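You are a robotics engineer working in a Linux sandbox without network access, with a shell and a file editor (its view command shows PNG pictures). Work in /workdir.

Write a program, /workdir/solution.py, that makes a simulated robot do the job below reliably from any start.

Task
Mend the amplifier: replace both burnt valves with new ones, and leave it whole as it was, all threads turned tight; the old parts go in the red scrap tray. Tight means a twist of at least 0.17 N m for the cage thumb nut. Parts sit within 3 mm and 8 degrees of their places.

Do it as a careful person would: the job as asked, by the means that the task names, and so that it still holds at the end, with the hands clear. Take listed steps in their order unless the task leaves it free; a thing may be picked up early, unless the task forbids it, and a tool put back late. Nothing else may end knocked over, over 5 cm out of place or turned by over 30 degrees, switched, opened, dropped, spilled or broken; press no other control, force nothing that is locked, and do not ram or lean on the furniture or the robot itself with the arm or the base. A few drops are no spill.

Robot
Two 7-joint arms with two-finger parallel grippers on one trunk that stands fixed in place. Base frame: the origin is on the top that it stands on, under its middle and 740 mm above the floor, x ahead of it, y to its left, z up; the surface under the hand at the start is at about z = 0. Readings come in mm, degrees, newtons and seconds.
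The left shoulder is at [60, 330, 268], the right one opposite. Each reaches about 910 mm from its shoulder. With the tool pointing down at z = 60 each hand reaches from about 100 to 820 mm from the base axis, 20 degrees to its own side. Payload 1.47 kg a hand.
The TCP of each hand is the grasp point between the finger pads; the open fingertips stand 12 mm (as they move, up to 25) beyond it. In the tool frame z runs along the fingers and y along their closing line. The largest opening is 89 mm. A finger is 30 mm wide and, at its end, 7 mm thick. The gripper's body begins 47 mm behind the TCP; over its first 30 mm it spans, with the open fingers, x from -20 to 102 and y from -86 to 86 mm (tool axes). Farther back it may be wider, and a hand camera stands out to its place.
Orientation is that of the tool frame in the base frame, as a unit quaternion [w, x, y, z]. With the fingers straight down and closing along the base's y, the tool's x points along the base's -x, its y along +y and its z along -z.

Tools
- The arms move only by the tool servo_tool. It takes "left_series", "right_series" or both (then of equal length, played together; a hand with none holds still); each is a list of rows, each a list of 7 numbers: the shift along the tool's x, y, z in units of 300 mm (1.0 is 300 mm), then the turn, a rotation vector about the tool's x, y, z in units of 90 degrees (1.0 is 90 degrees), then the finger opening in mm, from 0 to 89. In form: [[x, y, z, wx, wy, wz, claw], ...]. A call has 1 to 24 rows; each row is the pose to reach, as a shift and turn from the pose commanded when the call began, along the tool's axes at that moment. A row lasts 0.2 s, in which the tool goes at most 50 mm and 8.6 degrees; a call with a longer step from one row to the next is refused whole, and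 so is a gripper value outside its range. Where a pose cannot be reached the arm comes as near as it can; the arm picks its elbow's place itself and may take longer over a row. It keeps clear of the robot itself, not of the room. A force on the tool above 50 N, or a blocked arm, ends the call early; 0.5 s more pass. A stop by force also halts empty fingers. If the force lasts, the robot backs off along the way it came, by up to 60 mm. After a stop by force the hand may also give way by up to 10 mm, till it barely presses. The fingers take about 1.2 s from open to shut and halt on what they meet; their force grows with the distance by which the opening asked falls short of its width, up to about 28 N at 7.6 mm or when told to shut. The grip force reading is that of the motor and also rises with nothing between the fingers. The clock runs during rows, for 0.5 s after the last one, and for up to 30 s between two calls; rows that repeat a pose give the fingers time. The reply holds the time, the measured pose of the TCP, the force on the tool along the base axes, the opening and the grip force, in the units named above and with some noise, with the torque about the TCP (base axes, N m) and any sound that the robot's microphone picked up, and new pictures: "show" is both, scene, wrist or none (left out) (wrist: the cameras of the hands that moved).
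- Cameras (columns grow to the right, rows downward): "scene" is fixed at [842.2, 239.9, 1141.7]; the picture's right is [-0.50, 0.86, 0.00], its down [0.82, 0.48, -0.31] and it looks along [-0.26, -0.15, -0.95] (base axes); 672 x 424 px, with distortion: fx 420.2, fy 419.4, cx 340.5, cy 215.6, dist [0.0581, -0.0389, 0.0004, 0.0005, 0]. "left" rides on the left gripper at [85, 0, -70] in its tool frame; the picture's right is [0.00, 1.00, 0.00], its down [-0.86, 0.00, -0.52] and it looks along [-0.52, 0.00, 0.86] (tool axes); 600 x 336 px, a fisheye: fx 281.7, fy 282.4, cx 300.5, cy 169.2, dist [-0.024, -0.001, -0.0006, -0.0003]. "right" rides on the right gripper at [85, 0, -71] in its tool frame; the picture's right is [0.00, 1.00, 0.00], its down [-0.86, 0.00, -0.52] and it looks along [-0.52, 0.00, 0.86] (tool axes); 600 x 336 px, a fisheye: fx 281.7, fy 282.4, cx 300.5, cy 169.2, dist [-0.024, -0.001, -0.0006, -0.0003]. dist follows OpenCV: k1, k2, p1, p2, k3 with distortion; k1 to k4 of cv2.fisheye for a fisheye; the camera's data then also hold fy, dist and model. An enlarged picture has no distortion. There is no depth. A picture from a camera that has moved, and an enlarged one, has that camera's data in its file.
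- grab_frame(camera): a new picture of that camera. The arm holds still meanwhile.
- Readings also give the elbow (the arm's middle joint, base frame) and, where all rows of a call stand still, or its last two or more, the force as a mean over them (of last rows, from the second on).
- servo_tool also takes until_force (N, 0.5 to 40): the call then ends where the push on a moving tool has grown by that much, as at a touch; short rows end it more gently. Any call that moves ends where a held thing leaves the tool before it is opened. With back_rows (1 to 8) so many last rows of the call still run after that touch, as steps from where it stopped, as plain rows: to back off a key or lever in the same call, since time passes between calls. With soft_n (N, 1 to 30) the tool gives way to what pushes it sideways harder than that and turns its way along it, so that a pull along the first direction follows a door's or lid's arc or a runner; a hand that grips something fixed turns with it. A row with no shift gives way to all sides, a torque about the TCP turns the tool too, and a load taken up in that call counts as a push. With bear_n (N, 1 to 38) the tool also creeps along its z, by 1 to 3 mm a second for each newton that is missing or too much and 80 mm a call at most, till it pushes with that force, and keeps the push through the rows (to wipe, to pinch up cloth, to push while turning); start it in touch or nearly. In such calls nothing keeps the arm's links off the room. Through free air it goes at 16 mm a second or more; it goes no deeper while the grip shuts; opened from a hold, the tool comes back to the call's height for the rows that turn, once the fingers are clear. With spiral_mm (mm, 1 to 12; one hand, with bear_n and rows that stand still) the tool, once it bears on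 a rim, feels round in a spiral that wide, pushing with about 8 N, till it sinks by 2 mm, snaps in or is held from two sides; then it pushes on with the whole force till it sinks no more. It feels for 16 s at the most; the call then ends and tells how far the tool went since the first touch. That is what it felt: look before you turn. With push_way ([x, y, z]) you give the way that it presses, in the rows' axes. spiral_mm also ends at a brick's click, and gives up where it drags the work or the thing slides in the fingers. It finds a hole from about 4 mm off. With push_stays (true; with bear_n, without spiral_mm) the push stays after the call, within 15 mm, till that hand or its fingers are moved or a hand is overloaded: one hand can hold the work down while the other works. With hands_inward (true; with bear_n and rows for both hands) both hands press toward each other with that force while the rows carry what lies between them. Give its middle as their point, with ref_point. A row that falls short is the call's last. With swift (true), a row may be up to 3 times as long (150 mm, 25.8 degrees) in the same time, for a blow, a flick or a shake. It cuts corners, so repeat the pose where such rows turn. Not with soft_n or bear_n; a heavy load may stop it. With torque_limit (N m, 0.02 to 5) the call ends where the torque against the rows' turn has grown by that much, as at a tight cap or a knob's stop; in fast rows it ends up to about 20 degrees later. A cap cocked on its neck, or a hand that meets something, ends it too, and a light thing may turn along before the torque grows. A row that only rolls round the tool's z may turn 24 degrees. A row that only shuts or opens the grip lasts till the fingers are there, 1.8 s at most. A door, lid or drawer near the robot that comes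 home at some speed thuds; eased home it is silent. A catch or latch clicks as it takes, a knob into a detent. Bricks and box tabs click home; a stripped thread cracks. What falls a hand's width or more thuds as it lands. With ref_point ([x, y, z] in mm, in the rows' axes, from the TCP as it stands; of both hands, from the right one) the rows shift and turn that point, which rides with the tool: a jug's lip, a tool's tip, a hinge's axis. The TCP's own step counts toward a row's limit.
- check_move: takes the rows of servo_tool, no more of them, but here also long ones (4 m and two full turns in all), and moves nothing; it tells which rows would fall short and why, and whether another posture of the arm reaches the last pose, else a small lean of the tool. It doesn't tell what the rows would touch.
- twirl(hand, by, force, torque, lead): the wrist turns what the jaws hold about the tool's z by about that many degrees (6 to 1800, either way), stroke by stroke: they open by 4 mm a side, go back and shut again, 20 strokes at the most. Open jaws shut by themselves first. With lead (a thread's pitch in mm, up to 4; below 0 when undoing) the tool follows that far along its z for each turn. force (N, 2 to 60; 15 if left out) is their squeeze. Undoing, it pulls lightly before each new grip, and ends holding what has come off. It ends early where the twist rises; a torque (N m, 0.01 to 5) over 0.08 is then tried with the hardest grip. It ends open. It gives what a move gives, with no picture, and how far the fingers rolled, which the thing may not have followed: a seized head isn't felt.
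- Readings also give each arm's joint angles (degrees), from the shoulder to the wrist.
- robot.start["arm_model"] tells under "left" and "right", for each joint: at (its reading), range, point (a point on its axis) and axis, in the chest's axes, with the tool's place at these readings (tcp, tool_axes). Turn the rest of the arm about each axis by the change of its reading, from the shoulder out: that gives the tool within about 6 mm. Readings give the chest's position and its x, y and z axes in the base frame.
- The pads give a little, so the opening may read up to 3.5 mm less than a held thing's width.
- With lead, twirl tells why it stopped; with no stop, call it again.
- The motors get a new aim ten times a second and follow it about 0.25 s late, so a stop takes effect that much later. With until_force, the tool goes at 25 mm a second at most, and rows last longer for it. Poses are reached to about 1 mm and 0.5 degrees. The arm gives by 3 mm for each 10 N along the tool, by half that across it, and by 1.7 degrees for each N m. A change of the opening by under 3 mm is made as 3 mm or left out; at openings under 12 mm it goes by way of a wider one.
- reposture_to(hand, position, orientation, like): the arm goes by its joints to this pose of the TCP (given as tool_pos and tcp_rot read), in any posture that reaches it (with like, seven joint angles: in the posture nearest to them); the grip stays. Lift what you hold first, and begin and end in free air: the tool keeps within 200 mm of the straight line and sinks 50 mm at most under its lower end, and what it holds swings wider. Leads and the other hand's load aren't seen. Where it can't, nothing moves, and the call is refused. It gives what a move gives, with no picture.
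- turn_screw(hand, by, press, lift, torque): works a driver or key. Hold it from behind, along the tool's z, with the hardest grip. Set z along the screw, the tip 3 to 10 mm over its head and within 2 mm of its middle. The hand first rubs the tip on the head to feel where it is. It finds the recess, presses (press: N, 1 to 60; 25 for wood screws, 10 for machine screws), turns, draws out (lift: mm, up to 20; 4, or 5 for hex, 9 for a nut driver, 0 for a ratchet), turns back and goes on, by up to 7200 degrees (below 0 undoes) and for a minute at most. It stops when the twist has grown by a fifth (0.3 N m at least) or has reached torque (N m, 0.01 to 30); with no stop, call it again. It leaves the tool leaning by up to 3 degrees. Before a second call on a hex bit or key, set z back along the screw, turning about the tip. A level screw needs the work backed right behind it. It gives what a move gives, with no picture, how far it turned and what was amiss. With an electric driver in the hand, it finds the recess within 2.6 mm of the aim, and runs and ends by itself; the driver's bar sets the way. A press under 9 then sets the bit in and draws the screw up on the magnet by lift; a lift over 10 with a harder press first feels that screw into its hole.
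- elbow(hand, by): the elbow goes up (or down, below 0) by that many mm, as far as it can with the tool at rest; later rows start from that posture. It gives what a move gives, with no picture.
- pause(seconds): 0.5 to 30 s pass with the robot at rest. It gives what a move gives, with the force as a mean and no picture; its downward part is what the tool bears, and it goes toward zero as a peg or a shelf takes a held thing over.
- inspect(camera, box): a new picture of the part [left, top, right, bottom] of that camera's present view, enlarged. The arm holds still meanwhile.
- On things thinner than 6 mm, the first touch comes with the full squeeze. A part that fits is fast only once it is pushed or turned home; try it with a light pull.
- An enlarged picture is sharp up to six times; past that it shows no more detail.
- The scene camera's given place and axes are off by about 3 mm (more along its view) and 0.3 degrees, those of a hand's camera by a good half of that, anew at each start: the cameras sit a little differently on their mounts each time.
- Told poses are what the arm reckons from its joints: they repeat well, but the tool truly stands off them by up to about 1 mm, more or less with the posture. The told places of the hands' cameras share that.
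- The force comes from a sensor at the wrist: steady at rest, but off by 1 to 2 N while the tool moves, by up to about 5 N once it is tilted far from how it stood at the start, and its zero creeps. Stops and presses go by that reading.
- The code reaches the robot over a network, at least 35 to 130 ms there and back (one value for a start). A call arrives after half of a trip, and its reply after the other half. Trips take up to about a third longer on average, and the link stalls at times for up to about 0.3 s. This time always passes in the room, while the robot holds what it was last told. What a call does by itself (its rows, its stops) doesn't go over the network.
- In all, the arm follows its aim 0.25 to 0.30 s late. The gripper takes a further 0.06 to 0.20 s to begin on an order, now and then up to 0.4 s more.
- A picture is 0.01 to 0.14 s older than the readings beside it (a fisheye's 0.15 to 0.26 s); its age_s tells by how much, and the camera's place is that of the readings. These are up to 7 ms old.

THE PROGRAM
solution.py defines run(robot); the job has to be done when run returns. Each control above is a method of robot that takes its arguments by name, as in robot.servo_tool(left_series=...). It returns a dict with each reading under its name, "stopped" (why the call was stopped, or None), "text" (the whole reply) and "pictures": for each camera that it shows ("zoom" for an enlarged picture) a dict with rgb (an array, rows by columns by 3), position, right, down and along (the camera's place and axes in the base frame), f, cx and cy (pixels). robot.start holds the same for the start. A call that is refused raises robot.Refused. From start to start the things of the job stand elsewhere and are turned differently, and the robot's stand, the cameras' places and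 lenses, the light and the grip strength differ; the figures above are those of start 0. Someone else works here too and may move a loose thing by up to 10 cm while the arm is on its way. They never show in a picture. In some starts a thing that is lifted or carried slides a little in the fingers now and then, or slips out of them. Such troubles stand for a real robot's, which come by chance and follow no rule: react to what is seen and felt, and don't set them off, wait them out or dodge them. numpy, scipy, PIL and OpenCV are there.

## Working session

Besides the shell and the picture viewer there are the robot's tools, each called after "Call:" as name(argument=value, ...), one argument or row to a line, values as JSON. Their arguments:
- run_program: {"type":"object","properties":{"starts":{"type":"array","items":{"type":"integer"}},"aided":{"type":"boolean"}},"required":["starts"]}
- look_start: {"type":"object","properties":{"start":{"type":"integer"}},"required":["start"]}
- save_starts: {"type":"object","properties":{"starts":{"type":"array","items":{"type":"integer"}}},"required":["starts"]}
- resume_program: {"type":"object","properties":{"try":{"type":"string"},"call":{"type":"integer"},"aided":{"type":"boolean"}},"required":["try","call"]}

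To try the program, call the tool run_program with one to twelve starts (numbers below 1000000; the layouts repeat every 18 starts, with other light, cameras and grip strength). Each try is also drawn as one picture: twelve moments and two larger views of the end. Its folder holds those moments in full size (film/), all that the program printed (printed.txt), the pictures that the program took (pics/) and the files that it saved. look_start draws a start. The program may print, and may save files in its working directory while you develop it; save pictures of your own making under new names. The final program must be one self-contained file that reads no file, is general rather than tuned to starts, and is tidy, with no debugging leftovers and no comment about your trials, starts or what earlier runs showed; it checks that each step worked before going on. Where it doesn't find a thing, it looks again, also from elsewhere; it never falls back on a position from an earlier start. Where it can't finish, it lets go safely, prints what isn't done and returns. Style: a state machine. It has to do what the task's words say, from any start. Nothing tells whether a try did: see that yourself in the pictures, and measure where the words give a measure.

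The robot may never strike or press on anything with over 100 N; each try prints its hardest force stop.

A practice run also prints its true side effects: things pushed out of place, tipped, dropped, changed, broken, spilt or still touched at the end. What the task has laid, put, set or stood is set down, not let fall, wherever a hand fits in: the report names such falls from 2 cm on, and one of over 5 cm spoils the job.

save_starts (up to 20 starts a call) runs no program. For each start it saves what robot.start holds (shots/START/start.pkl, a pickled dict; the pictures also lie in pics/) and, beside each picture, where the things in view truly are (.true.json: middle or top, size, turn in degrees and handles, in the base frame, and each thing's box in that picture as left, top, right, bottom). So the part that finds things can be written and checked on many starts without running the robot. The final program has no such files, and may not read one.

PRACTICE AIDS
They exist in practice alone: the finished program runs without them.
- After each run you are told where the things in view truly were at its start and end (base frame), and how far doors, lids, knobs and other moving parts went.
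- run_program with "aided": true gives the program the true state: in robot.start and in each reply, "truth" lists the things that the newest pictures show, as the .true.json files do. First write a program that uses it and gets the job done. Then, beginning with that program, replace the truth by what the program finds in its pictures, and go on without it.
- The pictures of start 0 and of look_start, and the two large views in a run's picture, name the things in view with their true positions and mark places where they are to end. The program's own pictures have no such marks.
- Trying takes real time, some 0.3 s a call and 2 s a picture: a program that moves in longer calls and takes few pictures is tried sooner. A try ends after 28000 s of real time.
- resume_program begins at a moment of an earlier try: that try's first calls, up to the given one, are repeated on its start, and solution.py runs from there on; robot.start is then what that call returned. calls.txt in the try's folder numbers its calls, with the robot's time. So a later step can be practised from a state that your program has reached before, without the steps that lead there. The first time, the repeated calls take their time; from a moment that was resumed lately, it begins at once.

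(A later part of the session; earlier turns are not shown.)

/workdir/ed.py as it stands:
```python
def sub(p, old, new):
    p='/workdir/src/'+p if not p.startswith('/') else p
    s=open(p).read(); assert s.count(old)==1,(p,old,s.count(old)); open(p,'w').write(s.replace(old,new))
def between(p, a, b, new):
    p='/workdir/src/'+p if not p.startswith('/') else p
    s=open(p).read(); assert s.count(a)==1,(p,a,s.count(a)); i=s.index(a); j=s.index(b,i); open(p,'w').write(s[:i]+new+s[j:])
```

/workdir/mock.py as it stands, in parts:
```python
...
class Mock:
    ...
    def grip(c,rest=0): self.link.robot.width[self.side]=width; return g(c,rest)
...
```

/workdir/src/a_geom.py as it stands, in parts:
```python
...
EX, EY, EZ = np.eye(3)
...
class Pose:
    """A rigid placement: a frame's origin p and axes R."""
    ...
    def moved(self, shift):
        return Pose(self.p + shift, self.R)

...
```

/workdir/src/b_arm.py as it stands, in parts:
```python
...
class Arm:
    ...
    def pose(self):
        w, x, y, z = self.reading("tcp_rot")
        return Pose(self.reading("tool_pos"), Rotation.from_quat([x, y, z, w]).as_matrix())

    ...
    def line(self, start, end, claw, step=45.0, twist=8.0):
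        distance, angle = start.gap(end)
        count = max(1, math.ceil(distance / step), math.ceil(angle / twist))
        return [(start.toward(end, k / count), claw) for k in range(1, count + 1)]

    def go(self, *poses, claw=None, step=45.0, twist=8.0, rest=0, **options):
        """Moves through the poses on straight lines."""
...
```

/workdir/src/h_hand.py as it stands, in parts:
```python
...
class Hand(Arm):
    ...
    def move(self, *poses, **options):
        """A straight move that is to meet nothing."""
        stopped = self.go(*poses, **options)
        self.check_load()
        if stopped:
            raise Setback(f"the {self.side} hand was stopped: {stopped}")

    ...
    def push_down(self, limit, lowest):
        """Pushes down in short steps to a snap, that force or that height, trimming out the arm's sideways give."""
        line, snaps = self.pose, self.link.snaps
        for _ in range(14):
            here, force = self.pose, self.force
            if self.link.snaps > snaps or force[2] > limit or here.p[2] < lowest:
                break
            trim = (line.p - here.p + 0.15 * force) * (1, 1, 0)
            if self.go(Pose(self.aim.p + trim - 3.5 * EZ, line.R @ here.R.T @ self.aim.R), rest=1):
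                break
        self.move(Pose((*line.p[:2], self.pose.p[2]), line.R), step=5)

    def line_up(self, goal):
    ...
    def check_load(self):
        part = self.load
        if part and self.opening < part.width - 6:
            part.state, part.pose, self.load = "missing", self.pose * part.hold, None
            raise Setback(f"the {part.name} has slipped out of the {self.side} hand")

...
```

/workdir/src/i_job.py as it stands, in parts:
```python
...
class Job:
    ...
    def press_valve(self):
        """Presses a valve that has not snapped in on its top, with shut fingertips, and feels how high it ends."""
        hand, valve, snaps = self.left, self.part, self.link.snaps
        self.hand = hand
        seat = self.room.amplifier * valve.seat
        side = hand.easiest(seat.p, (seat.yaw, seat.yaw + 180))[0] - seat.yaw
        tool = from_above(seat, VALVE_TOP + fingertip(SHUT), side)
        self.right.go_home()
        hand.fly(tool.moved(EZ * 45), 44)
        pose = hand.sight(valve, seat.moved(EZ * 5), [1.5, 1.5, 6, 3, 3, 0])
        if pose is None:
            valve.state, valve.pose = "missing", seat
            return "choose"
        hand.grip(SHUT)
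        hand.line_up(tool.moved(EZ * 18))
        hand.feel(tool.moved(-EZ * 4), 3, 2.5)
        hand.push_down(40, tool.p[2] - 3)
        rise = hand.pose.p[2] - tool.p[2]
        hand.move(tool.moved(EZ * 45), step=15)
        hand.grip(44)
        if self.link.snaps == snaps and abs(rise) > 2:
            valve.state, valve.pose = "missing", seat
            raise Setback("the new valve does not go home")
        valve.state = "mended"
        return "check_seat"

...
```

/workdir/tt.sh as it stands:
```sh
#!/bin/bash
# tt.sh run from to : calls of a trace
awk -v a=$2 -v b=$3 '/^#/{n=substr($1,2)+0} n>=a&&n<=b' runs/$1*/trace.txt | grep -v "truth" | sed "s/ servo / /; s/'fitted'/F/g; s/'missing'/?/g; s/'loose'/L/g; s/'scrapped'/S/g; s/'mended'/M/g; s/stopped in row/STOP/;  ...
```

Call:
run_program(
  starts=[90,92,98,106],
)

```text
start 90: the program ran to its end; ended at 638 s after 357 calls; force stops 0; side effects: none; picture: runs/025_start90/film.png
truly, at the start (base frame, mm): amplifier chassis middle [532.0, 168.0, 77.0], turned 88.0 degrees; valve cage middle [525.0, 169.0, 96.0], turned 88.0 degrees; new valve middle [510.0, -165.0, 16.0], turned -17.0 degrees; new valve middle [666.0, -52.0, 15.0], turned 9.0 degrees; cage thumb nut middle [523.0, 101.0, 149.0], turned 88.0 degrees; cage thumb nut middle [527.0, 237.0, 149.0], turned 88.0 degrees; burnt valve middle [524.0, 143.0, 84.0], turned 88.0 degrees; burnt valve middle [526.0, 195.0, 84.0], turned 88.0 degrees; red scrap tray top [653.0, 496.0, 3.0], turned 113.0 degrees; amplifier leaflet middle [263.0, 140.0, 133.0], turned 81.0 degrees; green band t-shirt middle [461.0, -444.0, 46.0], its own corners (two of the hem, then the upper outer ends) [[363.0, -401.0, 2.0], [395.0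, -420.0, 1.0], [365.0, -484.0, 30.0], [365.0, -469.0, 4.0]], the middle of its top edge [520.0, -465.0, 79.0], 13% lying open
truly, at the end (base frame, mm): amplifier chassis middle [532.0, 168.0, 77.0], turned 88.0 degrees; valve cage middle [424.0, 439.0, 46.0], turned -165.0 degrees; new valve middle [510.0, -165.0, 16.0], turned -17.0 degrees; new valve middle [525.0, 142.0, 84.0], turned 88.0 degrees; cage thumb nut middle [674.0, 343.0, 6.0], turned 159.0 degrees; cage thumb nut middle [675.0, 235.0, 6.0], turned 121.0 degrees; burnt valve middle [596.0, 492.0, 19.0], turned 135.0 degrees; burnt valve middle [664.0, 499.0, 19.0], turned 128.0 degrees; red scrap tray top [653.0, 495.0, 3.0], turned 113.0 degrees; green band t-shirt middle [461.0, -444.0, 46.0], its own corners (two of the hem, then the upper outer ends) [[363.0, -401.0, 2.0], [395.0, -420.0, 1.0], [365.0, -484.0, 30.0], [365.0, -469.0, 4.0]], the middle of its top edge [520.0, -465.0, 79.0], 13% lying open; orange jack plug middle [398.0, 546.0, 16.0], turned 1.0 degrees; orange jack plug middle [364.0, 546.0, 16.0], turned 0.0 degrees; blue jack plug middle [324.0, 546.0, 16.0], turned 178.0 degrees; amplifier leaflet middle [263.0, 140.0, 133.0], turned 81.0 degrees; blue jack plug middle [290.0, 546.0, 16.0], turned 1.0 degrees; pink jack plug middle [250.0, 546.0, 16.0], turned 178.0 degrees
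press_valve: the left hand was stopped: stopped in row 3 (left hand): the held thing left the tool; the commanded pose is now the measured one
press_valve: the left hand was stopped: stopped in row 7 (left hand): the held thing left the tool; the commanded pose is now the measured one
press_valve: the left hand was stopped: stopped in row 6 (left hand): the held thing left the tool; the commanded pose is now the measured one
press_valve: the left hand was stopped: stopped in row 6 (left hand): the held thing left the tool; the commanded pose is now the measured one
press_valve: the left hand was stopped: stopped in row 5 (left hand): the held thing left the tool; the commanded pose is now the measured one
press_valve: the left hand was stopped: stopped in row 6 (left hand): the held thing left the tool; the commanded pose is now the measured one
Not done: thumb nut (loose), thumb nut (loose), cage (loose), new valve (started), new valve (loose)

start 92: the program ran to its end; ended at 635 s after 371 calls; force stops 0; side effects: none; picture: runs/025_start92/film.png
truly, at the start (base frame, mm): amplifier chassis middle [568.0, 88.0, 77.0], turned 102.0 degrees; valve cage middle [562.0, 87.0, 96.0], turned 102.0 degrees; new valve middle [523.0, -355.0, 16.0], turned 41.0 degrees; new valve middle [583.0, -237.0, 54.0], turned 80.0 degrees; cage thumb nut middle [576.0, 21.0, 149.0], turned 102.0 degrees; cage thumb nut middle [548.0, 154.0, 149.0], turned 102.0 degrees; burnt valve middle [568.0, 62.0, 84.0], turned 102.0 degrees; burnt valve middle [557.0, 113.0, 84.0], turned 102.0 degrees; red scrap tray top [575.0, 415.0, 3.0], turned 71.0 degrees; amplifier leaflet middle [213.0, -21.0, 133.0], turned 93.0 degrees
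truly, at the end (base frame, mm): amplifier chassis middle [565.0, 83.0, 77.0], turned 103.0 degrees; valve cage middle [422.0, 30.0, 46.0], turned 105.0 degrees; new valve middle [565.0, 57.0, 84.0], turned 103.0 degrees; new valve middle [553.0, 108.0, 84.0], turned 103.0 degrees; cage thumb nut middle [422.0, 294.0, 6.0], turned 158.0 degrees; cage thumb nut middle [387.0, 185.0, 6.0], turned 128.0 degrees; burnt valve middle [629.0, 381.0, 19.0], turned 155.0 degrees; burnt valve middle [559.0, 415.0, 19.0], turned 13.0 degrees; red scrap tray top [575.0, 415.0, 3.0], turned 71.0 degrees; green band t-shirt middle [412.0, -544.0, 46.0], its own corners (two of the hem, then the upper outer ends) [[313.0, -501.0, 2.0], [345.0, -519.0, 1.0], [315.0, -583.0, 30.0], [315.0, -569.0, 4.0]], the middle of its top edge [470.0, -565.0, 79.0], 13% lying open; valve block middle [577.0, -274.0, 12.0], turned 80.0 degrees; amplifier leaflet middle [213.0, -21.0, 133.0], turned 93.0 degrees; red scrap tray middle [575.0, 415.0, 15.0], turned 71.0 degrees
fit_cage: the cage does not go onto its posts
fit_cage: the cage does not go onto its posts
measure: a post of the amplifier is not where it was
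measure: the amplifier's posts do not match
measure: the amplifier's posts do not match
measure: the amplifier's posts do not match
measure: the amplifier's posts do not match

start 98: the program ran to its end; ended at 684 s after 401 calls; force stops 0; side effects: head nut1 is still touched; picture: runs/025_start98/film.png
truly, at the start (base frame, mm): amplifier chassis middle [463.0, 96.0, 77.0], turned 89.0 degrees; valve cage middle [456.0, 96.0, 96.0], turned 89.0 degrees; new valve middle [545.0, -296.0, 54.0], turned 95.0 degrees; new valve middle [659.0, -199.0, 15.0], turned -90.0 degrees; cage thumb nut middle [455.0, 28.0, 149.0], turned 89.0 degrees; cage thumb nut middle [457.0, 164.0, 149.0], turned 89.0 degrees; burnt valve middle [456.0, 70.0, 84.0], turned 89.0 degrees; burnt valve middle [456.0, 122.0, 84.0], turned 89.0 degrees; red scrap tray top [559.0, 403.0, 3.0], turned 90.0 degrees; amplifier leaflet middle [167.0, 6.0, 133.0], turned 91.0 degrees; valve block middle [542.0, -259.0, 12.0], turned 95.0 degrees
truly, at the end (base frame, mm): amplifier chassis middle [456.0, 78.0, 77.0], turned 91.0 degrees; valve cage middle [449.0, 78.0, 96.0], turned 91.0 degrees; new valve middle [450.0, 52.0, 84.0], turned 91.0 degrees; new valve middle [449.0, 104.0, 84.0], turned 91.0 degrees; cage thumb nut middle [613.0, 173.0, 6.0], turned 143.0 degrees; cage thumb nut middle [446.0, 147.0, 179.0], turned 1.0 degrees; burnt valve middle [519.0, 401.0, 19.0], turned 160.0 degrees; burnt valve middle [601.0, 397.0, 19.0], turned 163.0 degrees; red scrap tray top [559.0, 403.0, 3.0], turned 90.0 degrees; amplifier leaflet middle [177.0, 0.0, 133.0], turned 89.0 degrees; red scrap tray middle [559.0, 403.0, 15.0], turned 90.0 degrees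; green band t-shirt middle [362.0, -544.0, 46.0], its own corners (two of the hem, then the upper outer ends) [[263.0, -501.0, 2.0], [295.0, -519.0, 1.0], [265.0, -584.0, 30.0], [265.0, -569.0, 4.0]], the middle of its top edge [420.0, -565.0, 78.0], 13% lying open; valve block middle [542.0, -259.0, 12.0], turned 95.0 degrees; orange jack plug middle [298.0, 446.0, 16.0], turned 1.0 degrees; orange jack plug middle [264.0, 446.0, 16.0], turned 0.0 degrees; blue jack plug middle [224.0, 446.0, 16.0], turned 178.0 degrees
park: the thumb nut has slipped out of the left hand
plug: the socket is not where it was
plug: the socket is not where it was
plug: the socket is not where it was
measure: a post of the amplifier is not where it was
hand_over: the new valve has slipped out of the right hand
fit_nut: the thumb nut does not find its post

start 106: the program ran to its end; ended at 414 s after 230 calls; force stops 0; side effects: none; picture: runs/025_start106/film.png
truly, at the start (base frame, mm): amplifier chassis middle [597.0, 65.0, 77.0], turned 113.0 degrees; valve cage middle [591.0, 62.0, 96.0], turned 113.0 degrees; new valve middle [572.0, -324.0, 15.0], turned 81.0 degrees; new valve middle [634.0, -165.0, 15.0], turned 178.0 degrees; cage thumb nut middle [618.0, 0.0, 149.0], turned 113.0 degrees; cage thumb nut middle [564.0, 124.0, 149.0], turned 113.0 degrees; burnt valve middle [602.0, 38.0, 84.0], turned 113.0 degrees; burnt valve middle [581.0, 86.0, 84.0], turned 113.0 degrees; red scrap tray top [557.0, 385.0, 3.0], turned 88.0 degrees; amplifier leaflet middle [234.0, 44.0, 133.0], turned 101.0 degrees; valve block middle [580.0, -230.0, 12.0], turned 90.0 degrees
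truly, at the end (base frame, mm): amplifier chassis middle [597.0, 65.0, 77.0], turned 113.0 degrees; valve cage middle [435.0, 6.0, 46.0], turned 120.0 degrees; new valve middle [572.0, -324.0, 15.0], turned 81.0 degrees; new valve middle [634.0, -165.0, 15.0], turned 178.0 degrees; cage thumb nut middle [423.0, 258.0, 6.0], turned 158.0 degrees; cage thumb nut middle [387.0, 149.0, 6.0], turned 128.0 degrees; burnt valve middle [583.0, 378.0, 19.0], turned 118.0 degrees; burnt valve middle [511.0, 383.0, 19.0], turned 120.0 degrees; red scrap tray top [557.0, 385.0, 3.0], turned 88.0 degrees; green band t-shirt middle [412.0, -544.0, 46.0], its own corners (two of the hem, then the upper outer ends) [[313.0, -501.0, 2.0], [345.0, -519.0, 1.0], [315.0, -583.0, 30.0], [315.0, -569.0, 4.0]], the middle of its top edge [470.0, -565.0, 79.0], 13% lying open; orange jack plug middle [348.0, 446.0, 16.0], turned 1.0 degrees; orange jack plug middle [314.0, 446.0, 16.0], turned 0.0 degrees; red scrap tray middle [557.0, 385.0, 15.0], turned 88.0 degrees; blue jack plug middle [274.0, 446.0, 16.0], turned 178.0 degrees; blue jack plug middle [240.0, 446.0, 16.0], turned 1.0 degrees; orange patch cord middle [331.0, 564.0, 12.0]
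search_block: the right camera's views do not agree
search_block: the right camera's views do not agree
search_block: the right camera's views do not agree
search_block: the right camera's views do not agree
search_block: the right camera's views do not agree
search_block: the right camera's views do not agree
Not done: thumb nut (loose), thumb nut (loose), cage (loose), new valve (missing), new valve (missing)
```

```bash
cd /workdir; grep -n "^== \|SETBACK" runs/025_start90/trace.txt | cut -c1-60 | tail -42 | tr '\n' ';'
```

```text
119:== pull_valve (call 83) real 544s ['loose', 'loose', 'lo;128:== scrap (call 90) real 576s ['loose', 'loose', 'loose',;141:== check_tray (call 98) real 615s ['loose', 'loose', 'lo;146:== pull_valve (call 100) real 623s ['loose', 'loose', 'l;155:== scrap (call 107) real 654s ['loose', 'loose', 'loose';166:== check_tray (call 115) real 690s ['loose', 'loose', 'l;172:== search_seats (call 117) real 697s ['loose', 'loose', ;173:== search_block (call 117) real 697s ['loose', 'loose', ;225:== fetch_lying (call 149) real 829s ['loose', 'loose', ';226:== roll_away (call 149) real 830s ['loose', 'loose', 'lo;237:== find_again (call 158) real 861s ['loose', 'loose', 'l;244:== fetch_lying (call 162) real 873s ['loose', 'loose', ';245:== pick_up (call 162) real 873s ['loose', 'loose', 'loos;254:== hand_over (call 169) real 898s ['loose', 'loose', 'lo;276:== plug (call 187) real 977s ['loose', 'loose', 'loose',;295:== press_valve (call 203) real 1036s ['loose', 'loose', ;308:!! SETBACK press_valve;309:== recover (call 214) real 1075s ['loose', 'loose', 'loo;313:== survey (call 217) real 1085s ['loose', 'loose', 'loos;338:== press_valve (call 226) real 1114s ['loose', 'loose', ;355:!! SETBACK press_valve;356:== recover (call 241) real 1170s ['loose',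 'loose', 'loo;360:== survey (call 244) real 1180s ['loose', 'loose', 'loos;385:== measure (call 253) real 1205s ['loose', 'loose', 'loo;392:== press_valve (call 257) real 1217s ['loose', 'loose', ;408:!! SETBACK press_valve;409:== recover (call 271) real 1269s ['loose', 'loose', 'loo;413:== survey (call 274) real 1279s ['loose', 'loose', 'loos;438:== press_valve (call 283) real 1303s ['loose', 'loose', ;453:!! SETBACK press_valve;454:== recover (call 296) real 1350s ['loose', 'loose', 'loo;458:== survey (call 299) real 1359s ['loose', 'loose', 'loos;483:== measure (call 308) real 1384s ['loose', 'loose', 'loo;490:== press_valve (call 312) real 1396s ['loose', 'loose', ;505:!! SETBACK press_valve;506:== recover (call 325) real 1448s ['loose', 'loose', 'loo;510:== survey (call 328) real 1458s ['loose', 'loose', 'loos;536:== press_valve (call 338) real 1488s ['loose', 'loose', ;553:!! SETBACK press_valve;554:== give_up (call 353) real 1541s ['loose', 'loose', 'loo;558:== finish (call 356) real 1549s ['loose', 'loose', 'loos;560:== report (call 357) real 1552s ['loose', 'loose', 'loos;
```

```bash
cd /workdir; ./tt.sh 025_start90 188 241 220 | grep -v "furnish" | cut -c1-200
```

```text
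#188 t=403.7 (10r) l[16] [521.9,142.0,239.9] F[0.1,-0.3,-1.1] T[0.04,0.01,0.0] op 28.7/27.6 j[0,6,24,77]
#189 t=403.7 (1r) inspe left
     fit see_load valve_outline sup 0.66 seen 0.88 moved [-0.4, -0.2, 0.5] 1.0deg -> [521.2,141.9,208.4] yaw -2.0 z[0.02,0.01,1.0]
#190 t=404.8 (2r) l[1] [522.3,141.5,239.5] F[0.2,-0.5,-1.0] T[0.06,0.02,0.0] op 28.7/28.2 j[0,6,24,78]
#191 t=406.4 (4r) l[5] [521.9,142.1,184.4] F[0.0,-0.5,-1.2] T[0.08,-0.01,0.0] op 28.7/28.0 j[0,9,23,79]
#192 t=406.4 (1r) inspe left
     fit plug socket_outline sup 0.97 seen 1.00 moved [0.0, 0.6, 0.0] 0.1deg -> [523.0,142.4,54.0] yaw -2.1 z[-0.0,-0.0,1.0]
#193 t=408.1 (5r) l[3] [521.4,142.2,133.6] F[0.0,-0.5,-1.1] T[0.07,0.0,0.0] op 28.7/27.7 j[-3,13,27,82]
#194 t=408.9 (3r) l[1] [523.3,142.6,134.0] F[-0.3,-0.5,-1.0] T[0.07,-0.05,0.01] op 28.7/28.0 j[-3,13,27,82]
#195 t=410.9 (6r) l[10] [524.2,142.4,124.5] F[0.7,-0.3,-0.7] T[0.07,-0.06,0.05] op 28.7/28.0 j[-3,14,26,82] until_force=7 STOP 7 : FORCE
#196 t=412.0 (3r) l[2] [524.1,142.3,124.5] F[-0.1,0.4,4.3] T[0.14,0.02,0.04] op 28.7/28.1 j[-3,14,26,82]
#197 t=413.1 (3r) l[2] [524.5,142.4,122.4] F[-1.3,1.1,7.5] T[0.19,0.04,0.07] op 28.7/28.0 j[-3,15,26,83]
#198 t=414.1 (3r) l[2] [524.4,142.2,122.4] F[-2.7,1.7,13.2] T[0.27,0.13,0.1] op 28.7/28.1 j[-3,15,26,83]
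#199 t=415.2 (3r) l[2] [525.0,142.4,122.3] F[-3.7,2.0,17.9] T[0.26,0.23,0.11] op 28.7/28.3 j[-3,15,26,82]
#200 t=416.3 (3r) l[2] [524.4,142.6,122.2] F[-5.0,2.8,24.5] T[0.25,0.27,0.09] op 28.7/28.0 j[-3,15,26,82]
#201 t=417.8 (4r) l[4] [523.8,142.4,122.9] F[3.1,-1.1,-1.1] T[-0.01,-0.23,0.05] op 28.7/28.3 j[-3,14,26,83]
#202 t=418.8 (3r) l[1] [522.9,142.3,122.4] F[0.0,-0.5,-0.7] T[0.08,0.0,0.0] op 40.3/0.0 j[-3,15,26,82]
#203 t=420.3 (3r) l[4] [522.5,142.0,196.9] F[-0.3,-0.4,-1.2] T[0.09,-0.04,0.02] op 40.3/0.0 j[-3,8,27,80]
== press_valve (call 203) real 1036s [L, L, L, S, S, 'started', L]
#204 t=423.2 (5r) l[11] [521.4,141.8,198.4] F[0.1,-0.5,-0.8] T[0.08,0.0,0.0] op 43.6/0.0 j[-4,8,28,24]
#205 t=423.2 (1r) inspe left
     fit sight valve_outline sup 0.57 seen 1.00 moved [-0.2, 1.5, 2.8] 2.7deg -> [522.8,143.3,91.8] yaw -2.1 z[0.044,0.017,0.999]
#206 t=425.1 (3r) l[1] [521.4,141.7,198.5] F[0.1,-0.5,-0.8] T[0.07,0.01,0.01] op 0.7/0.0 j[-4,8,28,24]
#207 t=426.1 (2r) l[2] [522.1,141.8,171.6] F[0.0,-0.7,-0.8] T[0.1,-0.01,-0.01] op 0.7/0.0 j[-4,10,28,24]
#208 t=428.1 (4r) l[9] [522.1,141.5,160.7] F[-0.2,-0.5,-0.5] T[0.08,0.0,-0.01] op 0.7/0.1 j[-4,11,27,25] until_force=3 STOP 6 : FORCE
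#209 t=429.2 (3r) l[2] [523.0,141.4,160.6] F[-0.1,-0.2,3.4] T[0.09,-0.01,-0.01] op 0.7/0.0 j[-4,11,27,25]
#210 t=430.3 (3r) l[2] [523.2,141.6,159.6] F[0.0,-0.2,7.7] T[0.14,-0.01,0.0] op 0.7/0.0 j[-4,11,27,25]
#211 t=431.3 (4r) l[2] [522.4,140.4,158.1] F[-0.4,0.0,10.6] T[0.1,-0.02,0.0] op 0.7/0.0 j[-4,12,27,26]
#212 t=432.9 (6r) l[2] [522.9,141.6,157.0] F[-0.5,0.1,13.6] T[0.1,-0.04,-0.01] op 0.0/22.7 j[-4,12,27,25]
#213 t=434.0 (3r) l[2] [522.7,141.4,153.9] F[0.3,-0.6,14.9] T[0.11,-0.06,0.01] op 0.0/22.3 j[-4,12,27,25] heard: snap
#214 t=435.6 (5r) l[3] [521.4,141.7,154.3] F[0.1,-0.1,-0.4] T[0.07,0.0,0.0] op 1.7/0.1 j[-4,12,27,25] STOP 3 : the held thing left the tool; the commanded pose is now the measured one
!! SETBACK press_valve
== recover (call 214) real 1075s [L, L, L, S, S, 'started', L]
#215 t=436.9 (4r) l[2] [521.4,141.6,154.4] F[0.1,-0.3,-0.5] T[0.06,-0.01,-0.01] op 9.6/0.0 j[-4,12,27,25]
#216 t=438.9 (4r) l[7] [521.4,141.7,214.5] F[-0.1,-0.4,-0.7] T[0.06,-0.02,-0.01] op 9.6/0.1 j[-4,7,27,23]
#217 t=440.0 (2r) r[2] [419.7,-380.2,360.0] F[-0.1,0.2,0.1] T[-0.03,-0.03,0.01] op 88.8/0.1 j[4,-22,-9,-4]
== survey (call 217) real 1085s [L, L, L, S, S, 'started', L]
#218 t=442.5 (5r) l[9] [419.5,380.1,360.0] F[0.2,-0.3,-0.9] T[0.04,0.02,-0.01] op 88.4/0.2 j[-16,-22,6,-10]
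#219 t=444.6 (4r) r[7] [579.9,-304.0,386.1] F[0.0,0.2,0.2] T[-0.03,-0.01,0.01] op 88.8/0.1 j[2,10,1,93]
#220 t=444.6 (2r) inspe right
#221 t=446.9 (4r) r[7] [419.7,-379.8,359.7] F[0.1,0.0,0.4] T[0.0,-0.01,0.02] op 88.8/0.0 j[1,-22,-7,-5]
#222 t=449.1 (4r) l[8] [559.3,162.4,385.5] F[0.0,-0.3,-0.8] T[0.05,0.0,-0.01] op 88.8/0.1 j[-6,13,30,113]
#223 t=449.1 (2r) inspe left
#224 t=452.0 (5r) l[10] [599.3,483.2,386.9] F[-0.1,-0.5,-0.9] T[0.07,-0.02,0.0] op 88.8/0.1 j[-29,21,19,78]
#225 t=452.0 (1r) inspe left
#226 t=452.0 (1r) grab_ scene
== press_valve (call 226) real 1114s [L, L, L, S, S, 'started', L]
#227 t=456.1 (7r) l[11] [522.6,141.7,198.0] F[0.1,-0.4,-1.0] T[0.06,0.01,0.0] op 43.9/0.0 j[-13,9,37,25]
#228 t=456.1 (1r) inspe left
     fit sight valve_outline sup 0.80 seen 1.00 moved [-1.9, 0.3, -4.2] 2.8deg -> [521.1,142.2,84.8] yaw -2.0 z[-0.048,-0.011,0.999]
#229 t=457.7 (3r) l[1] [522.6,142.0,198.0] F[0.1,-0.4,-1.0] T[0.06,0.0,0.0] op 2.3/0.1 j[-13,9,37,25]
#230 t=458.8 (2r) l[2] [522.3,141.5,171.6] F[-0.1,-0.9,-0.6] T[0.11,-0.01,0.0] op 2.3/0.0 j[-15,12,39,27]
#231 t=461.3 (5r) l[9] [522.6,141.9,154.2] F[0.2,-0.5,-0.8] T[0.07,0.0,-0.01] op 0.0/3.2 j[-14,13,38,28] until_force=3 STOP 9 : FORCE
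#232 t=462.9 (5r) l[2] [523.4,141.8,153.9] F[-0.3,0.1,3.8] T[0.05,-0.02,0.01] op 0.0/22.0 j[-14,13,38,28]
#233 t=464.0 (3r) l[2] [523.9,141.3,153.8] F[-0.5,0.0,8.6] T[0.06,-0.04,0.01] op 0.0/22.2 j[-14,13,38,28]
#234 t=465.1 (3r) l[2] [524.5,141.7,153.5] F[0.2,0.7,14.1] T[0.07,-0.05,0.01] op 0.0/21.8 j[-14,13,38,28]
#235 t=466.1 (3r) l[2] [524.6,141.7,153.4] F[1.3,1.8,18.7] T[0.1,-0.11,-0.01] op 0.0/21.6 j[-14,13,38,28]
#236 t=467.2 (3r) l[2] [524.6,142.1,153.4] F[3.2,1.1,22.4] T[0.09,-0.12,0.04] op 0.0/22.2 j[-14,13,38,27]
#237 t=468.2 (4r) l[2] [524.8,142.0,153.3] F[4.1,2.2,28.2] T[0.05,-0.19,0.0] op 0.0/22.1 j[-14,13,38,28]
#238 t=469.3 (4r) l[2] [524.8,142.5,153.5] F[4.9,2.8,33.0] T[0.12,-0.16,-0.05] op 0.0/21.4 j[-14,13,38,28]
#239 t=470.4 (3r) l[2] [524.9,142.6,153.4] F[3.9,4.1,39.4] T[0.18,-0.09,-0.03] op 0.0/22.4 j[-14,13,38,28]
#240 t=471.4 (3r) l[2] [525.0,142.6,153.4] F[5.2,4.6,43.5] T[0.19,-0.13,0.05] op 0.0/22.4 j[-14,14,38,28]
#241 t=473.6 (7r) l[7] [521.8,142.1,154.0] F[0.0,-0.5,-0.2] T[0.07,-0.04,0.0] op 2.0/0.1 j[-14,13,38,28] STOP 7 : the held thing left the tool; the commanded pose is now the measured one
!! SETBACK press_valve
== recover (call 241) real 1170s [L, L, L, S, S, 'started', L]
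```

```bash
cd /workdir; python3 - <<'EOF'
from ed import *
sub('h_hand.py','''        self.move(Pose((*line.p[:2], self.pose.p[2]), line.R), step=5)
''','''        self.go(Pose((*line.p[:2], self.pose.p[2]), line.R), step=5)
        self.check_load()
''')
sub('i_job.py','''        hand.move(tool.moved(EZ * 45), step=15)
        hand.grip(44)
''','''        hand.go(tool.moved(EZ * 15), step=5)
        hand.grip(44)
        hand.move(tool.moved(EZ * 45))
''')
EOF
grep -n "^== \|SETBACK" runs/025_start92/trace.txt | cut -d' ' -f2-4 | tail -42 | tr '\n' ';'; echo; grep "fit plug\|fit pull\|fit measure" runs/025_start92/trace.txt | cut -c1-150
```

```text
find_again (call 173);fetch_lying (call 177);pick_up (call 177);hand_over (call 184);plug (call 201);check_seat (call 217);fetch_part (call 222);fit_cage (call 229);SETBACK fit_cage;recover (call 238);survey (call 241);fit_cage (call 250);SETBACK fit_cage;recover (call 258);survey (call 261);park (call 270);measure (call 276);SETBACK measure;recover (call 278);survey (call 280);search_seats (call 290);search_near (call 290);measure (call 298);SETBACK measure;recover (call 302);survey (call 304);search_seats (call 313);search_near (call 313);measure (call 321);SETBACK measure;recover (call 325);survey (call 327);search_seats (call 336);search_near (call 336);measure (call 344);SETBACK measure;recover (call 348);survey (call 350);search_seats (call 359);search_near (call 359);measure (call 367);SETBACK measure;
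     fit measure nut_outline sup 0.79 seen 1.00 moved [1.4, 0.1, -0.0] 0.0deg -> [548.0,153.4,142.5] yaw 102.2 z[0.0,-0.0,1.0]
     fit measure nut_outline sup 0.71 seen 1.00 moved [1.0, -0.3, -0.0] 0.0deg -> [576.2,20.1,142.5] yaw 102.2 z[0.0,-0.0,1.0]
     fit pull_valve <lambda> sup 0.71 seen 0.55 moved [1.5, -0.9, 0.0] 0.1deg -> [563.6,85.8,0.0] yaw 102.1 z[0.0,-0.0,1.0]
     fit pull_valve <lambda> sup 0.72 seen 0.54 moved [1.4, -1.1, -0.0] 0.7deg -> [563.5,85.6,-0.0] yaw 102.6 z[-0.0,-0.0,1.0]
     fit plug socket_outline sup 0.92 seen 1.00 moved [-3.9, -3.8, -0.0] 0.9deg -> [552.9,108.4,54.0] yaw 12.9 z[-0.0,-0.0,1.0]
     fit plug socket_outline sup 0.82 seen 1.00 moved [-3.2, -4.6, 0.0] 0.9deg -> [564.4,56.7,54.0] yaw 12.9 z[0.0,-0.0,1.0]
     fit measure stud_outline sup 0.00 seen 1.00 moved [-1.5, 0.2, -0.0] 0.0deg -> [549.1,120.2,142.5] yaw 102.7 z[0.0,0.0,1.0]
     fit measure stud_outline sup 0.66 seen 1.00 moved [10.4, -5.5, -0.0] 0.0deg -> [550.4,146.7,142.5] yaw 102.7 z[0.0,-0.0,1.0]
     fit measure stud_outline sup 0.98 seen 1.00 moved [3.8, -3.9, -0.0] 0.0deg -> [573.6,15.7,142.5] yaw 102.7 z[0.0,-0.0,1.0]
     fit measure stud_outline sup 0.65 seen 1.00 moved [6.7, -5.6, -0.0] 0.0deg -> [546.6,146.6,142.5] yaw 102.7 z[0.0,-0.0,1.0]
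     fit measure stud_outline sup 1.00 seen 1.00 moved [4.1, -4.1, -0.0] 0.0deg -> [574.0,15.5,142.5] yaw 102.7 z[0.0,-0.0,1.0]
     fit measure stud_outline sup 0.56 seen 1.00 moved [6.8, 0.8, 0.0] 0.0deg -> [546.8,153.0,142.5] yaw 102.7 z[0.0,-0.0,1.0]
     fit measure stud_outline sup 1.00 seen 1.00 moved [3.9, -3.8, -0.0] 0.0deg -> [573.8,15.7,142.5] yaw 102.7 z[0.0,-0.0,1.0]
     fit measure stud_outline sup 0.65 seen 1.00 moved [10.2, -5.7, -0.0] 0.0deg -> [550.2,146.6,142.5] yaw 102.7 z[0.0,-0.0,1.0]
     fit measure stud_outline sup 0.98 seen 1.00 moved [3.8, -3.9, 0.0] 0.0deg -> [573.7,15.7,142.5] yaw 102.7 z[0.0,-0.0,1.0]
```

```bash
cd /workdir; grep "furnish <lam" runs/025_start92/trace.txt | cut -c1-130 | head -20;  awk '/^#/{n=substr($1,2)+0} n>=84&&n<=150' runs/025_start92/trace.txt | grep -v "inspe\|mount_error\|fit search" | cut -c1-190 | sed "s/ servo / /; s/'[a-z]*',//g"
```

```text
     fit furnish <lambda> sup 0.64 seen 1.00 moved [-1.4, 1.8, -0.0] 1.9deg -> [560.6,91.8,-0.0] yaw 101.9 z[0.0,-0.0,1.0]
     fit furnish <lambda> sup 0.70 seen 1.00 moved [1.3, -7.2, -0.0] 0.3deg -> [561.9,84.6,-0.0] yaw 102.2 z[0.0,-0.0,1.0]
     fit furnish <lambda> sup 0.85 seen 1.00 moved [0.3, -4.9, -0.0] 0.2deg -> [560.9,86.9,-0.0] yaw 102.2 z[0.0,-0.0,1.0]
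     fit furnish <lambda> sup 0.84 seen 1.00 moved [1.0, 3.1, -0.0] 0.5deg -> [561.6,94.9,-0.0] yaw 102.5 z[0.0,-0.0,1.0]
     fit furnish <lambda> sup 0.82 seen 1.00 moved [6.1, 3.1, -0.0] 0.2deg -> [566.7,94.9,-0.0] yaw 102.2 z[0.0,-0.0,1.0]
     fit furnish <lambda> sup 0.66 seen 0.52 moved [-4.2, 13.8, 0.0] 3.4deg -> [563.8,85.8,0.0] yaw 103.4 z[-0.0,-0.0,1.0]
     fit furnish <lambda> sup 0.76 seen 1.00 moved [-4.3, -2.9, -0.0] 0.5deg -> [559.5,82.9,0.0] yaw 102.9 z[-0.0,0.0,1.0]
     fit furnish <lambda> sup 0.79 seen 0.08 moved [-1.7, -2.2, 0.0] 1.2deg -> [562.0,83.6,0.0] yaw 102.3 z[-0.0,-0.0,1.0]
     fit furnish <lambda> sup 0.00 seen 0.00 moved [0.0, 0.0, 0.0] 0.0deg -> [563.8,85.8,0.0] yaw 103.4 z[-0.0,-0.0,1.0]
     fit furnish <lambda> sup 0.80 seen 1.00 moved [-0.5, 3.1, -0.0] 0.2deg -> [563.3,88.9,0.0] yaw 103.2 z[0.0,-0.0,1.0]
     fit furnish <lambda> sup 0.59 seen 0.50 moved [9.2, 2.1, 0.0] 4.9deg -> [571.2,56.1,0.0] yaw 103.1 z[-0.0,0.0,1.0]
     fit furnish <lambda> sup 0.61 seen 1.00 moved [-5.5, -2.5, -0.0] 0.4deg -> [565.7,53.6,0.0] yaw 102.7 z[0.0,0.0,1.0]
     fit furnish <lambda> sup 0.00 seen 0.00 moved [0.0, 0.0, 0.0] 0.0deg -> [571.2,56.1,0.0] yaw 103.1 z[-0.0,0.0,1.0]
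     fit furnish <lambda> sup 0.00 seen 0.00 moved [0.0, 0.0, 0.0] 0.0deg -> [571.2,56.1,0.0] yaw 103.1 z[-0.0,0.0,1.0]
     fit furnish <lambda> sup 0.69 seen 1.00 moved [-0.6, 2.0, -0.0] 0.2deg -> [570.6,58.1,-0.0] yaw 103.0 z[0.0,-0.0,1.0]
     fit furnish <lambda> sup 0.71 seen 1.00 moved [-5.0, 5.2, -0.0] 1.1deg -> [557.0,83.2,-0.0] yaw 102.9 z[0.0,-0.0,1.0]
     fit furnish <lambda> sup 0.76 seen 1.00 moved [1.8, -0.9, 0.0] 0.2deg -> [558.9,82.3,0.0] yaw 103.0 z[0.0,-0.0,1.0]
     fit furnish <lambda> sup 0.83 seen 1.00 moved [-0.1, -1.0, -0.0] 0.1deg -> [556.9,82.2,-0.0] yaw 102.8 z[0.0,-0.0,1.0]
     fit furnish <lambda> sup 0.84 seen 1.00 moved [-2.1, 2.7, -0.0] 0.2deg -> [554.9,85.9,-0.0] yaw 102.7 z[0.0,-0.0,1.0]
     fit furnish <lambda> sup 0.80 seen 1.00 moved [6.3, 5.6, 0.0] 0.2deg -> [563.3,88.8,0.0] yaw 103.1 z[0.0,-0.0,1.0]
#84 t=202.8 (4r) l[6] [423.0,31.4,86.2] F[-0.1,0.6,-1.1] T[-0.15,-0.01,0.0] op 52.0/28.4 j[67,14,-28,-42] until_force=2.5 stopped in row 5 (left hand): FORCE
#85 t=204.0 (4r) l[1] [423.0,31.5,86.2] F[-0.1,0.6,0.2] T[-0.09,-0.01,0.0] op 66.4/0.1 j[67,14,-28,-42]
#86 t=205.2 (2r) l[3] [422.4,30.8,131.2] F[0.1,0.8,-0.1] T[-0.13,0.01,0.0] op 66.4/0.1 j[67,8,-28,-39]
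== pull_valve (call 86) real 567s [      'missing']
#87 t=207.5 (4r) l[8] [556.9,112.7,191.7] F[0.2,0.4,0.2] T[-0.07,0.05,-0.01] op 43.5/0.1 j[54,18,-34,-62]
     fit pull_valve <lambda> sup 0.71 seen 0.55 moved [1.5, -0.9, 0.0] 0.1deg -> [563.6,85.8,0.0] yaw 102.1 z[0.0,-0.0,1.0]
#89 t=208.4 (2r) l[1] [556.8,112.6,191.8] F[0.3,0.6,0.3] T[-0.09,0.06,-0.01] op 43.5/0.2 j[54,18,-34,-62]
#90 t=212.2 (7r) l[15] [557.1,112.7,116.5] F[0.1,1.0,0.2] T[-0.14,0.02,-0.01] op 43.5/0.2 j[52,24,-31,-65] until_force=5
#91 t=214.0 (5r) l[1] [557.1,112.6,116.6] F[0.0,0.3,0.5] T[-0.06,0.11,-0.01] op 29.1/28.2 j[52,24,-31,-65]
#92 t=216.4 (7r) l[9] [557.1,112.6,144.2] F[0.4,0.5,-0.1] T[-0.07,0.06,0.0] op 28.8/27.7 j[52,21,-31,-63] heard: pop
#93 t=217.8 (3r) l[4] [556.8,112.4,249.3] F[0.3,0.6,-0.2] T[-0.09,0.04,-0.01] op 28.8/27.8 j[52,15,-32,-60]
== scrap (call 93) real 595s [      'missing']
     fit see_load valve_outline sup 0.67 seen 0.89 moved [0.6, 0.5, -0.6] 0.3deg -> [557.6,112.6,216.1] yaw 12.0 z[-0.006,0.003,1.0]
#95 t=221.6 (9r) l[15] [555.1,415.6,239.2] F[0.3,0.6,0.0] T[-0.08,0.06,-0.01] op 28.8/28.2 j[41,9,-54,-6]
     fit see_tray tray_outline sup 1.00 seen 0.89 moved [-3.6, -1.8, -0.0] 0.3deg -> [574.3,417.3,-0.0] yaw 71.3 z[0.0,-0.0,1.0]
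#97 t=226.1 (11r) l[16] [546.3,404.7,78.4] F[-0.1,0.4,0.2] T[-0.09,0.06,-0.06] op 28.8/27.5 j[49,20,-46,165]
#98 t=227.1 (3r) l[2] [545.9,405.0,63.9] F[0.2,0.5,0.2] T[-0.09,0.08,-0.05] op 28.8/27.9 j[48,23,-44,168]
#99 t=228.8 (5r) l[6] [546.0,405.2,46.3] F[-0.2,0.6,0.4] T[-0.08,0.05,-0.07] op 28.8/28.0 j[46,27,-41,172] until_force=2.5 stopped in row 6 (left hand): FORCE
#100 t=230.0 (2r) l[1] [546.0,405.2,46.3] F[0.1,0.3,0.4] T[-0.06,0.06,-0.03] op 42.4/0.1 j[46,27,-41,172]
#101 t=231.2 (2r) l[3] [516.0,379.3,67.9] F[0.1,0.4,0.5] T[-0.05,0.06,-0.04] op 42.4/0.0 j[52,17,-42,165]
== check_tray (call 101) real 630s [      'missing']
#102 t=233.9 (4r) l[10] [551.8,413.1,239.1] F[0.1,0.3,0.1] T[-0.04,0.03,0.0] op 88.3/0.0 j[50,10,-63,-8]
     fit see_tray tray_outline sup 0.86 seen 0.99 moved [5.2, -1.4, -0.0] 0.0deg -> [579.5,415.9,-0.0] yaw 71.4 z[0.0,-0.0,1.0]
      fit_loose_valve 1.00 [558.4,415.5,10.9] yaw -142.9 z[-0.778,-0.621,-0.092]
== pull_valve (call 103) real 635s [      'missing']
#104 t=237.1 (6r) l[10] [567.4,60.9,190.7] F[0.1,0.4,0.3] T[-0.06,0.03,0.0] op 44.5/0.1 j[58,26,-36,-60]
     fit pull_valve <lambda> sup 0.72 seen 0.54 moved [1.4, -1.1, -0.0] 0.7deg -> [563.5,85.6,-0.0] yaw 102.6 z[-0.0,-0.0,1.0]
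#106 t=238.0 (1r) l[1] [567.4,61.0,190.7] F[0.1,0.4,0.4] T[-0.06,0.02,-0.01] op 44.5/0.0 j[58,26,-36,-60]
#107 t=241.6 (6r) l[15] [567.7,61.5,115.7] F[0.0,0.4,0.2] T[-0.05,0.01,-0.01] op 44.5/0.2 j[55,31,-32,-62] until_force=5
#108 t=243.0 (3r) l[1] [567.6,61.5,116.0] F[-0.3,0.3,0.8] T[-0.04,0.06,-0.01] op 28.8/27.9 j[55,31,-32,-62]
#109 t=245.4 (7r) l[9] [567.7,61.6,142.5] F[0.2,0.4,0.1] T[-0.06,0.04,-0.01] op 28.8/28.3 j[57,29,-35,-62] heard: pop
#110 t=246.8 (4r) l[4] [567.7,62.0,247.6] F[0.3,0.5,-0.2] T[-0.07,0.06,0.0] op 28.8/27.8 j[56,23,-35,-58]
== scrap (call 110) real 663s [      'missing']
#111 t=248.1 (3r) elbow l[0] [567.5,61.5,247.7] F[0.3,0.8,-0.2] T[-0.11,0.05,-0.01] op 28.8/27.7 j[42,20,-17,-54] left hand out of reach, approached as far as the arm can: row 1
     fit see_load valve_outline sup 0.70 seen 0.83 moved [0.2, -0.0, 0.2] 0.3deg -> [567.8,61.3,215.9] yaw 12.0 z[-0.003,0.004,1.0]
#113 t=252.3 (10r) l[16] [557.9,411.5,237.3] F[0.4,0.3,-0.2] T[-0.04,0.06,-0.01] op 28.8/28.1 j[23,7,-34,-3]
     fit see_tray tray_outline sup 1.00 seen 0.87 moved [-5.9, 2.0, -0.0] 0.5deg -> [573.6,417.9,-0.0] yaw 71.8 z[0.0,-0.0,1.0]
#115 t=256.9 (11r) l[18] [624.9,377.7,81.6] F[0.1,0.4,0.0] T[-0.07,0.02,-0.01] op 28.5/27.7 j[49,40,-44,122]
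#116 t=257.9 (2r) l[2] [624.7,377.4,67.3] F[0.3,0.4,-0.1] T[-0.07,0.04,0.01] op 28.5/28.1 j[49,42,-43,123]
#117 t=259.5 (4r) l[6] [625.2,378.1,53.0] F[0.0,0.6,0.5] T[-0.06,-0.01,-0.07] op 28.5/27.4 j[48,44,-43,124] until_force=2.5 stopped in row 5 (left hand): FORCE
#118 t=260.7 (3r) l[1] [625.2,378.1,52.9] F[0.0,0.5,0.3] T[-0.07,0.02,-0.03] op 43.2/0.0 j[48,44,-43,124]
#119 t=261.9 (2r) l[3] [611.6,365.0,77.2] F[6.0,23.1,-7.8] T[0.42,-0.17,-0.05] op 43.2/0.2 j[52,40,-44,124]
== check_tray (call 119) real 701s [      'missing']
#120 t=264.7 (5r) l[11] [551.9,413.0,237.8] F[0.1,0.4,0.2] T[-0.05,0.01,-0.01] op 88.3/0.0 j[20,6,-31,-3]
     fit see_tray tray_outline sup 1.00 seen 1.00 moved [0.7, -0.5, 0.0] 0.5deg -> [574.4,417.4,-0.0] yaw 71.4 z[0.0,-0.0,1.0]
      fit_loose_valve 1.00 [631.1,379.9,16.0] yaw -113.9 z[-0.339,-0.941,-0.02]
      fit_loose_valve 1.00 [558.6,415.3,11.5] yaw -143.8 z[-0.78,-0.619,-0.094]
== search_seats (call 121) real 708s [      'missing']
== search_block (call 121) real 708s [      'missing']
#122 t=267.9 (4r) l[7] [420.2,380.9,359.5] F[0.2,0.3,0.0] T[-0.04,0.04,-0.01] op 88.3/0.0 j[22,-24,-23,1]
#123 t=269.9 (4r) r[7] [568.5,-235.0,309.7] F[0.0,0.0,-0.1] T[0.0,-0.01,0.0] op 88.8/0.0 j[22,8,-13,-91]
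#125 t=273.1 (5r) r[12] [581.2,-316.5,156.1] F[0.4,0.0,0.2] T[0.0,0.05,0.0] op 88.8/0.1 j[30,16,-31,78]
#127 t=276.0 (4r) r[11] [571.6,-232.5,155.9] F[0.4,-0.2,0.3] T[0.03,0.06,-0.01] op 88.8/0.1 j[15,14,-4,-86]
#129 t=277.7 (3r) r[5] [582.4,-333.8,191.3] F[0.2,-0.5,0.2] T[0.09,0.04,0.0] op 88.8/0.1 j[7,12,-8,-98]
      likely valve [[508, -341, 0], [492, -489, 0], [372, -433, 0], [464, -469, 0], [524, -529, 0], [480, -13, 0], [400, -445, 0], [828, -417, 0]]
#131 t=279.6 (3r) r[4] [499.6,-361.3,168.3] F[0.5,-0.4,-0.4] T[0.07,0.07,0.0] op 88.8/0.1 j[7,-1,-11,-72]
#133 t=282.3 (4r) r[10] [501.5,-320.9,168.4] F[0.4,-0.1,0.1] T[0.01,0.05,0.0] op 88.8/0.0 j[7,-1,-6,73]
      fit_loose_valve 1.00 [523.0,-355.0,15.7] yaw -31.4 z[0.843,-0.538,-0.013]
      looks_burnt False
== fetch_standing (call 134) real 743s [      'loose']
#135 t=286.9 (7r) r[7] [582.9,-236.1,140.8] F[0.1,-0.5,0.0] T[0.07,0.01,-0.01] op 60.0/0.1 j[12,17,-2,0]
#136 t=289.1 (3r) r[8] [582.5,-236.2,140.8] F[0.0,-0.2,0.3] T[0.03,0.0,0.0] op 60.0/0.0 j[25,18,-16,116]
#138 t=291.4 (4r) r[8] [582.4,-236.2,140.7] F[0.1,-0.5,0.3] T[0.07,0.01,0.0] op 60.0/0.1 j[11,17,0,0]
#140 t=293.7 (6r) r[8] [582.1,-236.4,140.7] F[0.3,-0.4,0.2] T[0.07,0.03,-0.01] op 60.0/0.2 j[-4,17,15,-116]
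     fit circle valve_outline sup 0.62 seen 1.00 moved [0.3, -0.6, 0.0] 0.6deg -> [582.9,-237.1,54.0] yaw 80.0 z[0.009,0.003,1.0]
      stripe_turned [582.9,-237.1,54.0] yaw -10.2 z[0.009,0.003,1.0] clarity 0.58
#142 t=296.0 (4r) r[7] [583.6,-236.9,141.1] F[0.2,0.1,0.0] T[-0.01,0.03,0.0] op 42.9/0.1 j[6,17,4,-34]
#143 t=296.9 (1r) r[1] [583.5,-237.0,141.1] F[0.2,-0.1,0.1] T[0.02,0.02,0.0] op 42.9/0.0 j[6,17,4,-34]
#144 t=299.8 (5r) r[11] [583.3,-237.5,86.1] F[0.2,-0.3,0.7] T[0.05,0.02,0.0] op 42.9/0.0 j[6,22,4,-33] until_force=5
#145 t=301.2 (3r) r[1] [583.2,-237.5,86.0] F[0.2,-0.2,0.7] T[0.02,0.06,-0.01] op 28.8/27.9 j[6,22,4,-33]
#146 t=302.8 (4r) r[5] [582.9,-237.4,109.5] F[0.1,0.3,-0.1] T[-0.04,0.01,-0.01] op 28.8/27.6 j[6,20,4,-33]
#147 t=304.0 (3r) r[2] [582.9,-237.6,170.4] F[0.8,-0.4,0.0] T[0.05,0.11,0.0] op 28.8/27.1 j[6,15,5,-34]
== plug (call 147) real 786s [      'loose']
#148 t=306.5 (6r) r[9] [419.7,-379.8,360.0] F[0.4,-0.7,-0.1] T[0.11,0.06,-0.01] op 28.8/27.6 j[-4,-22,-3,-7]
#149 t=310.0 (9r) r[14] [556.4,112.0,240.6] F[-0.1,-0.1,-0.5] T[0.01,-0.03,0.0] op 28.8/27.7 j[31,45,21,-19]
     fit see_load valve_outline sup 0.80 seen 0.88 moved [0.2, 1.1, 0.5] 0.4deg -> [556.9,113.5,209.2] yaw 12.0 z[-0.002,0.006,1.0]
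```

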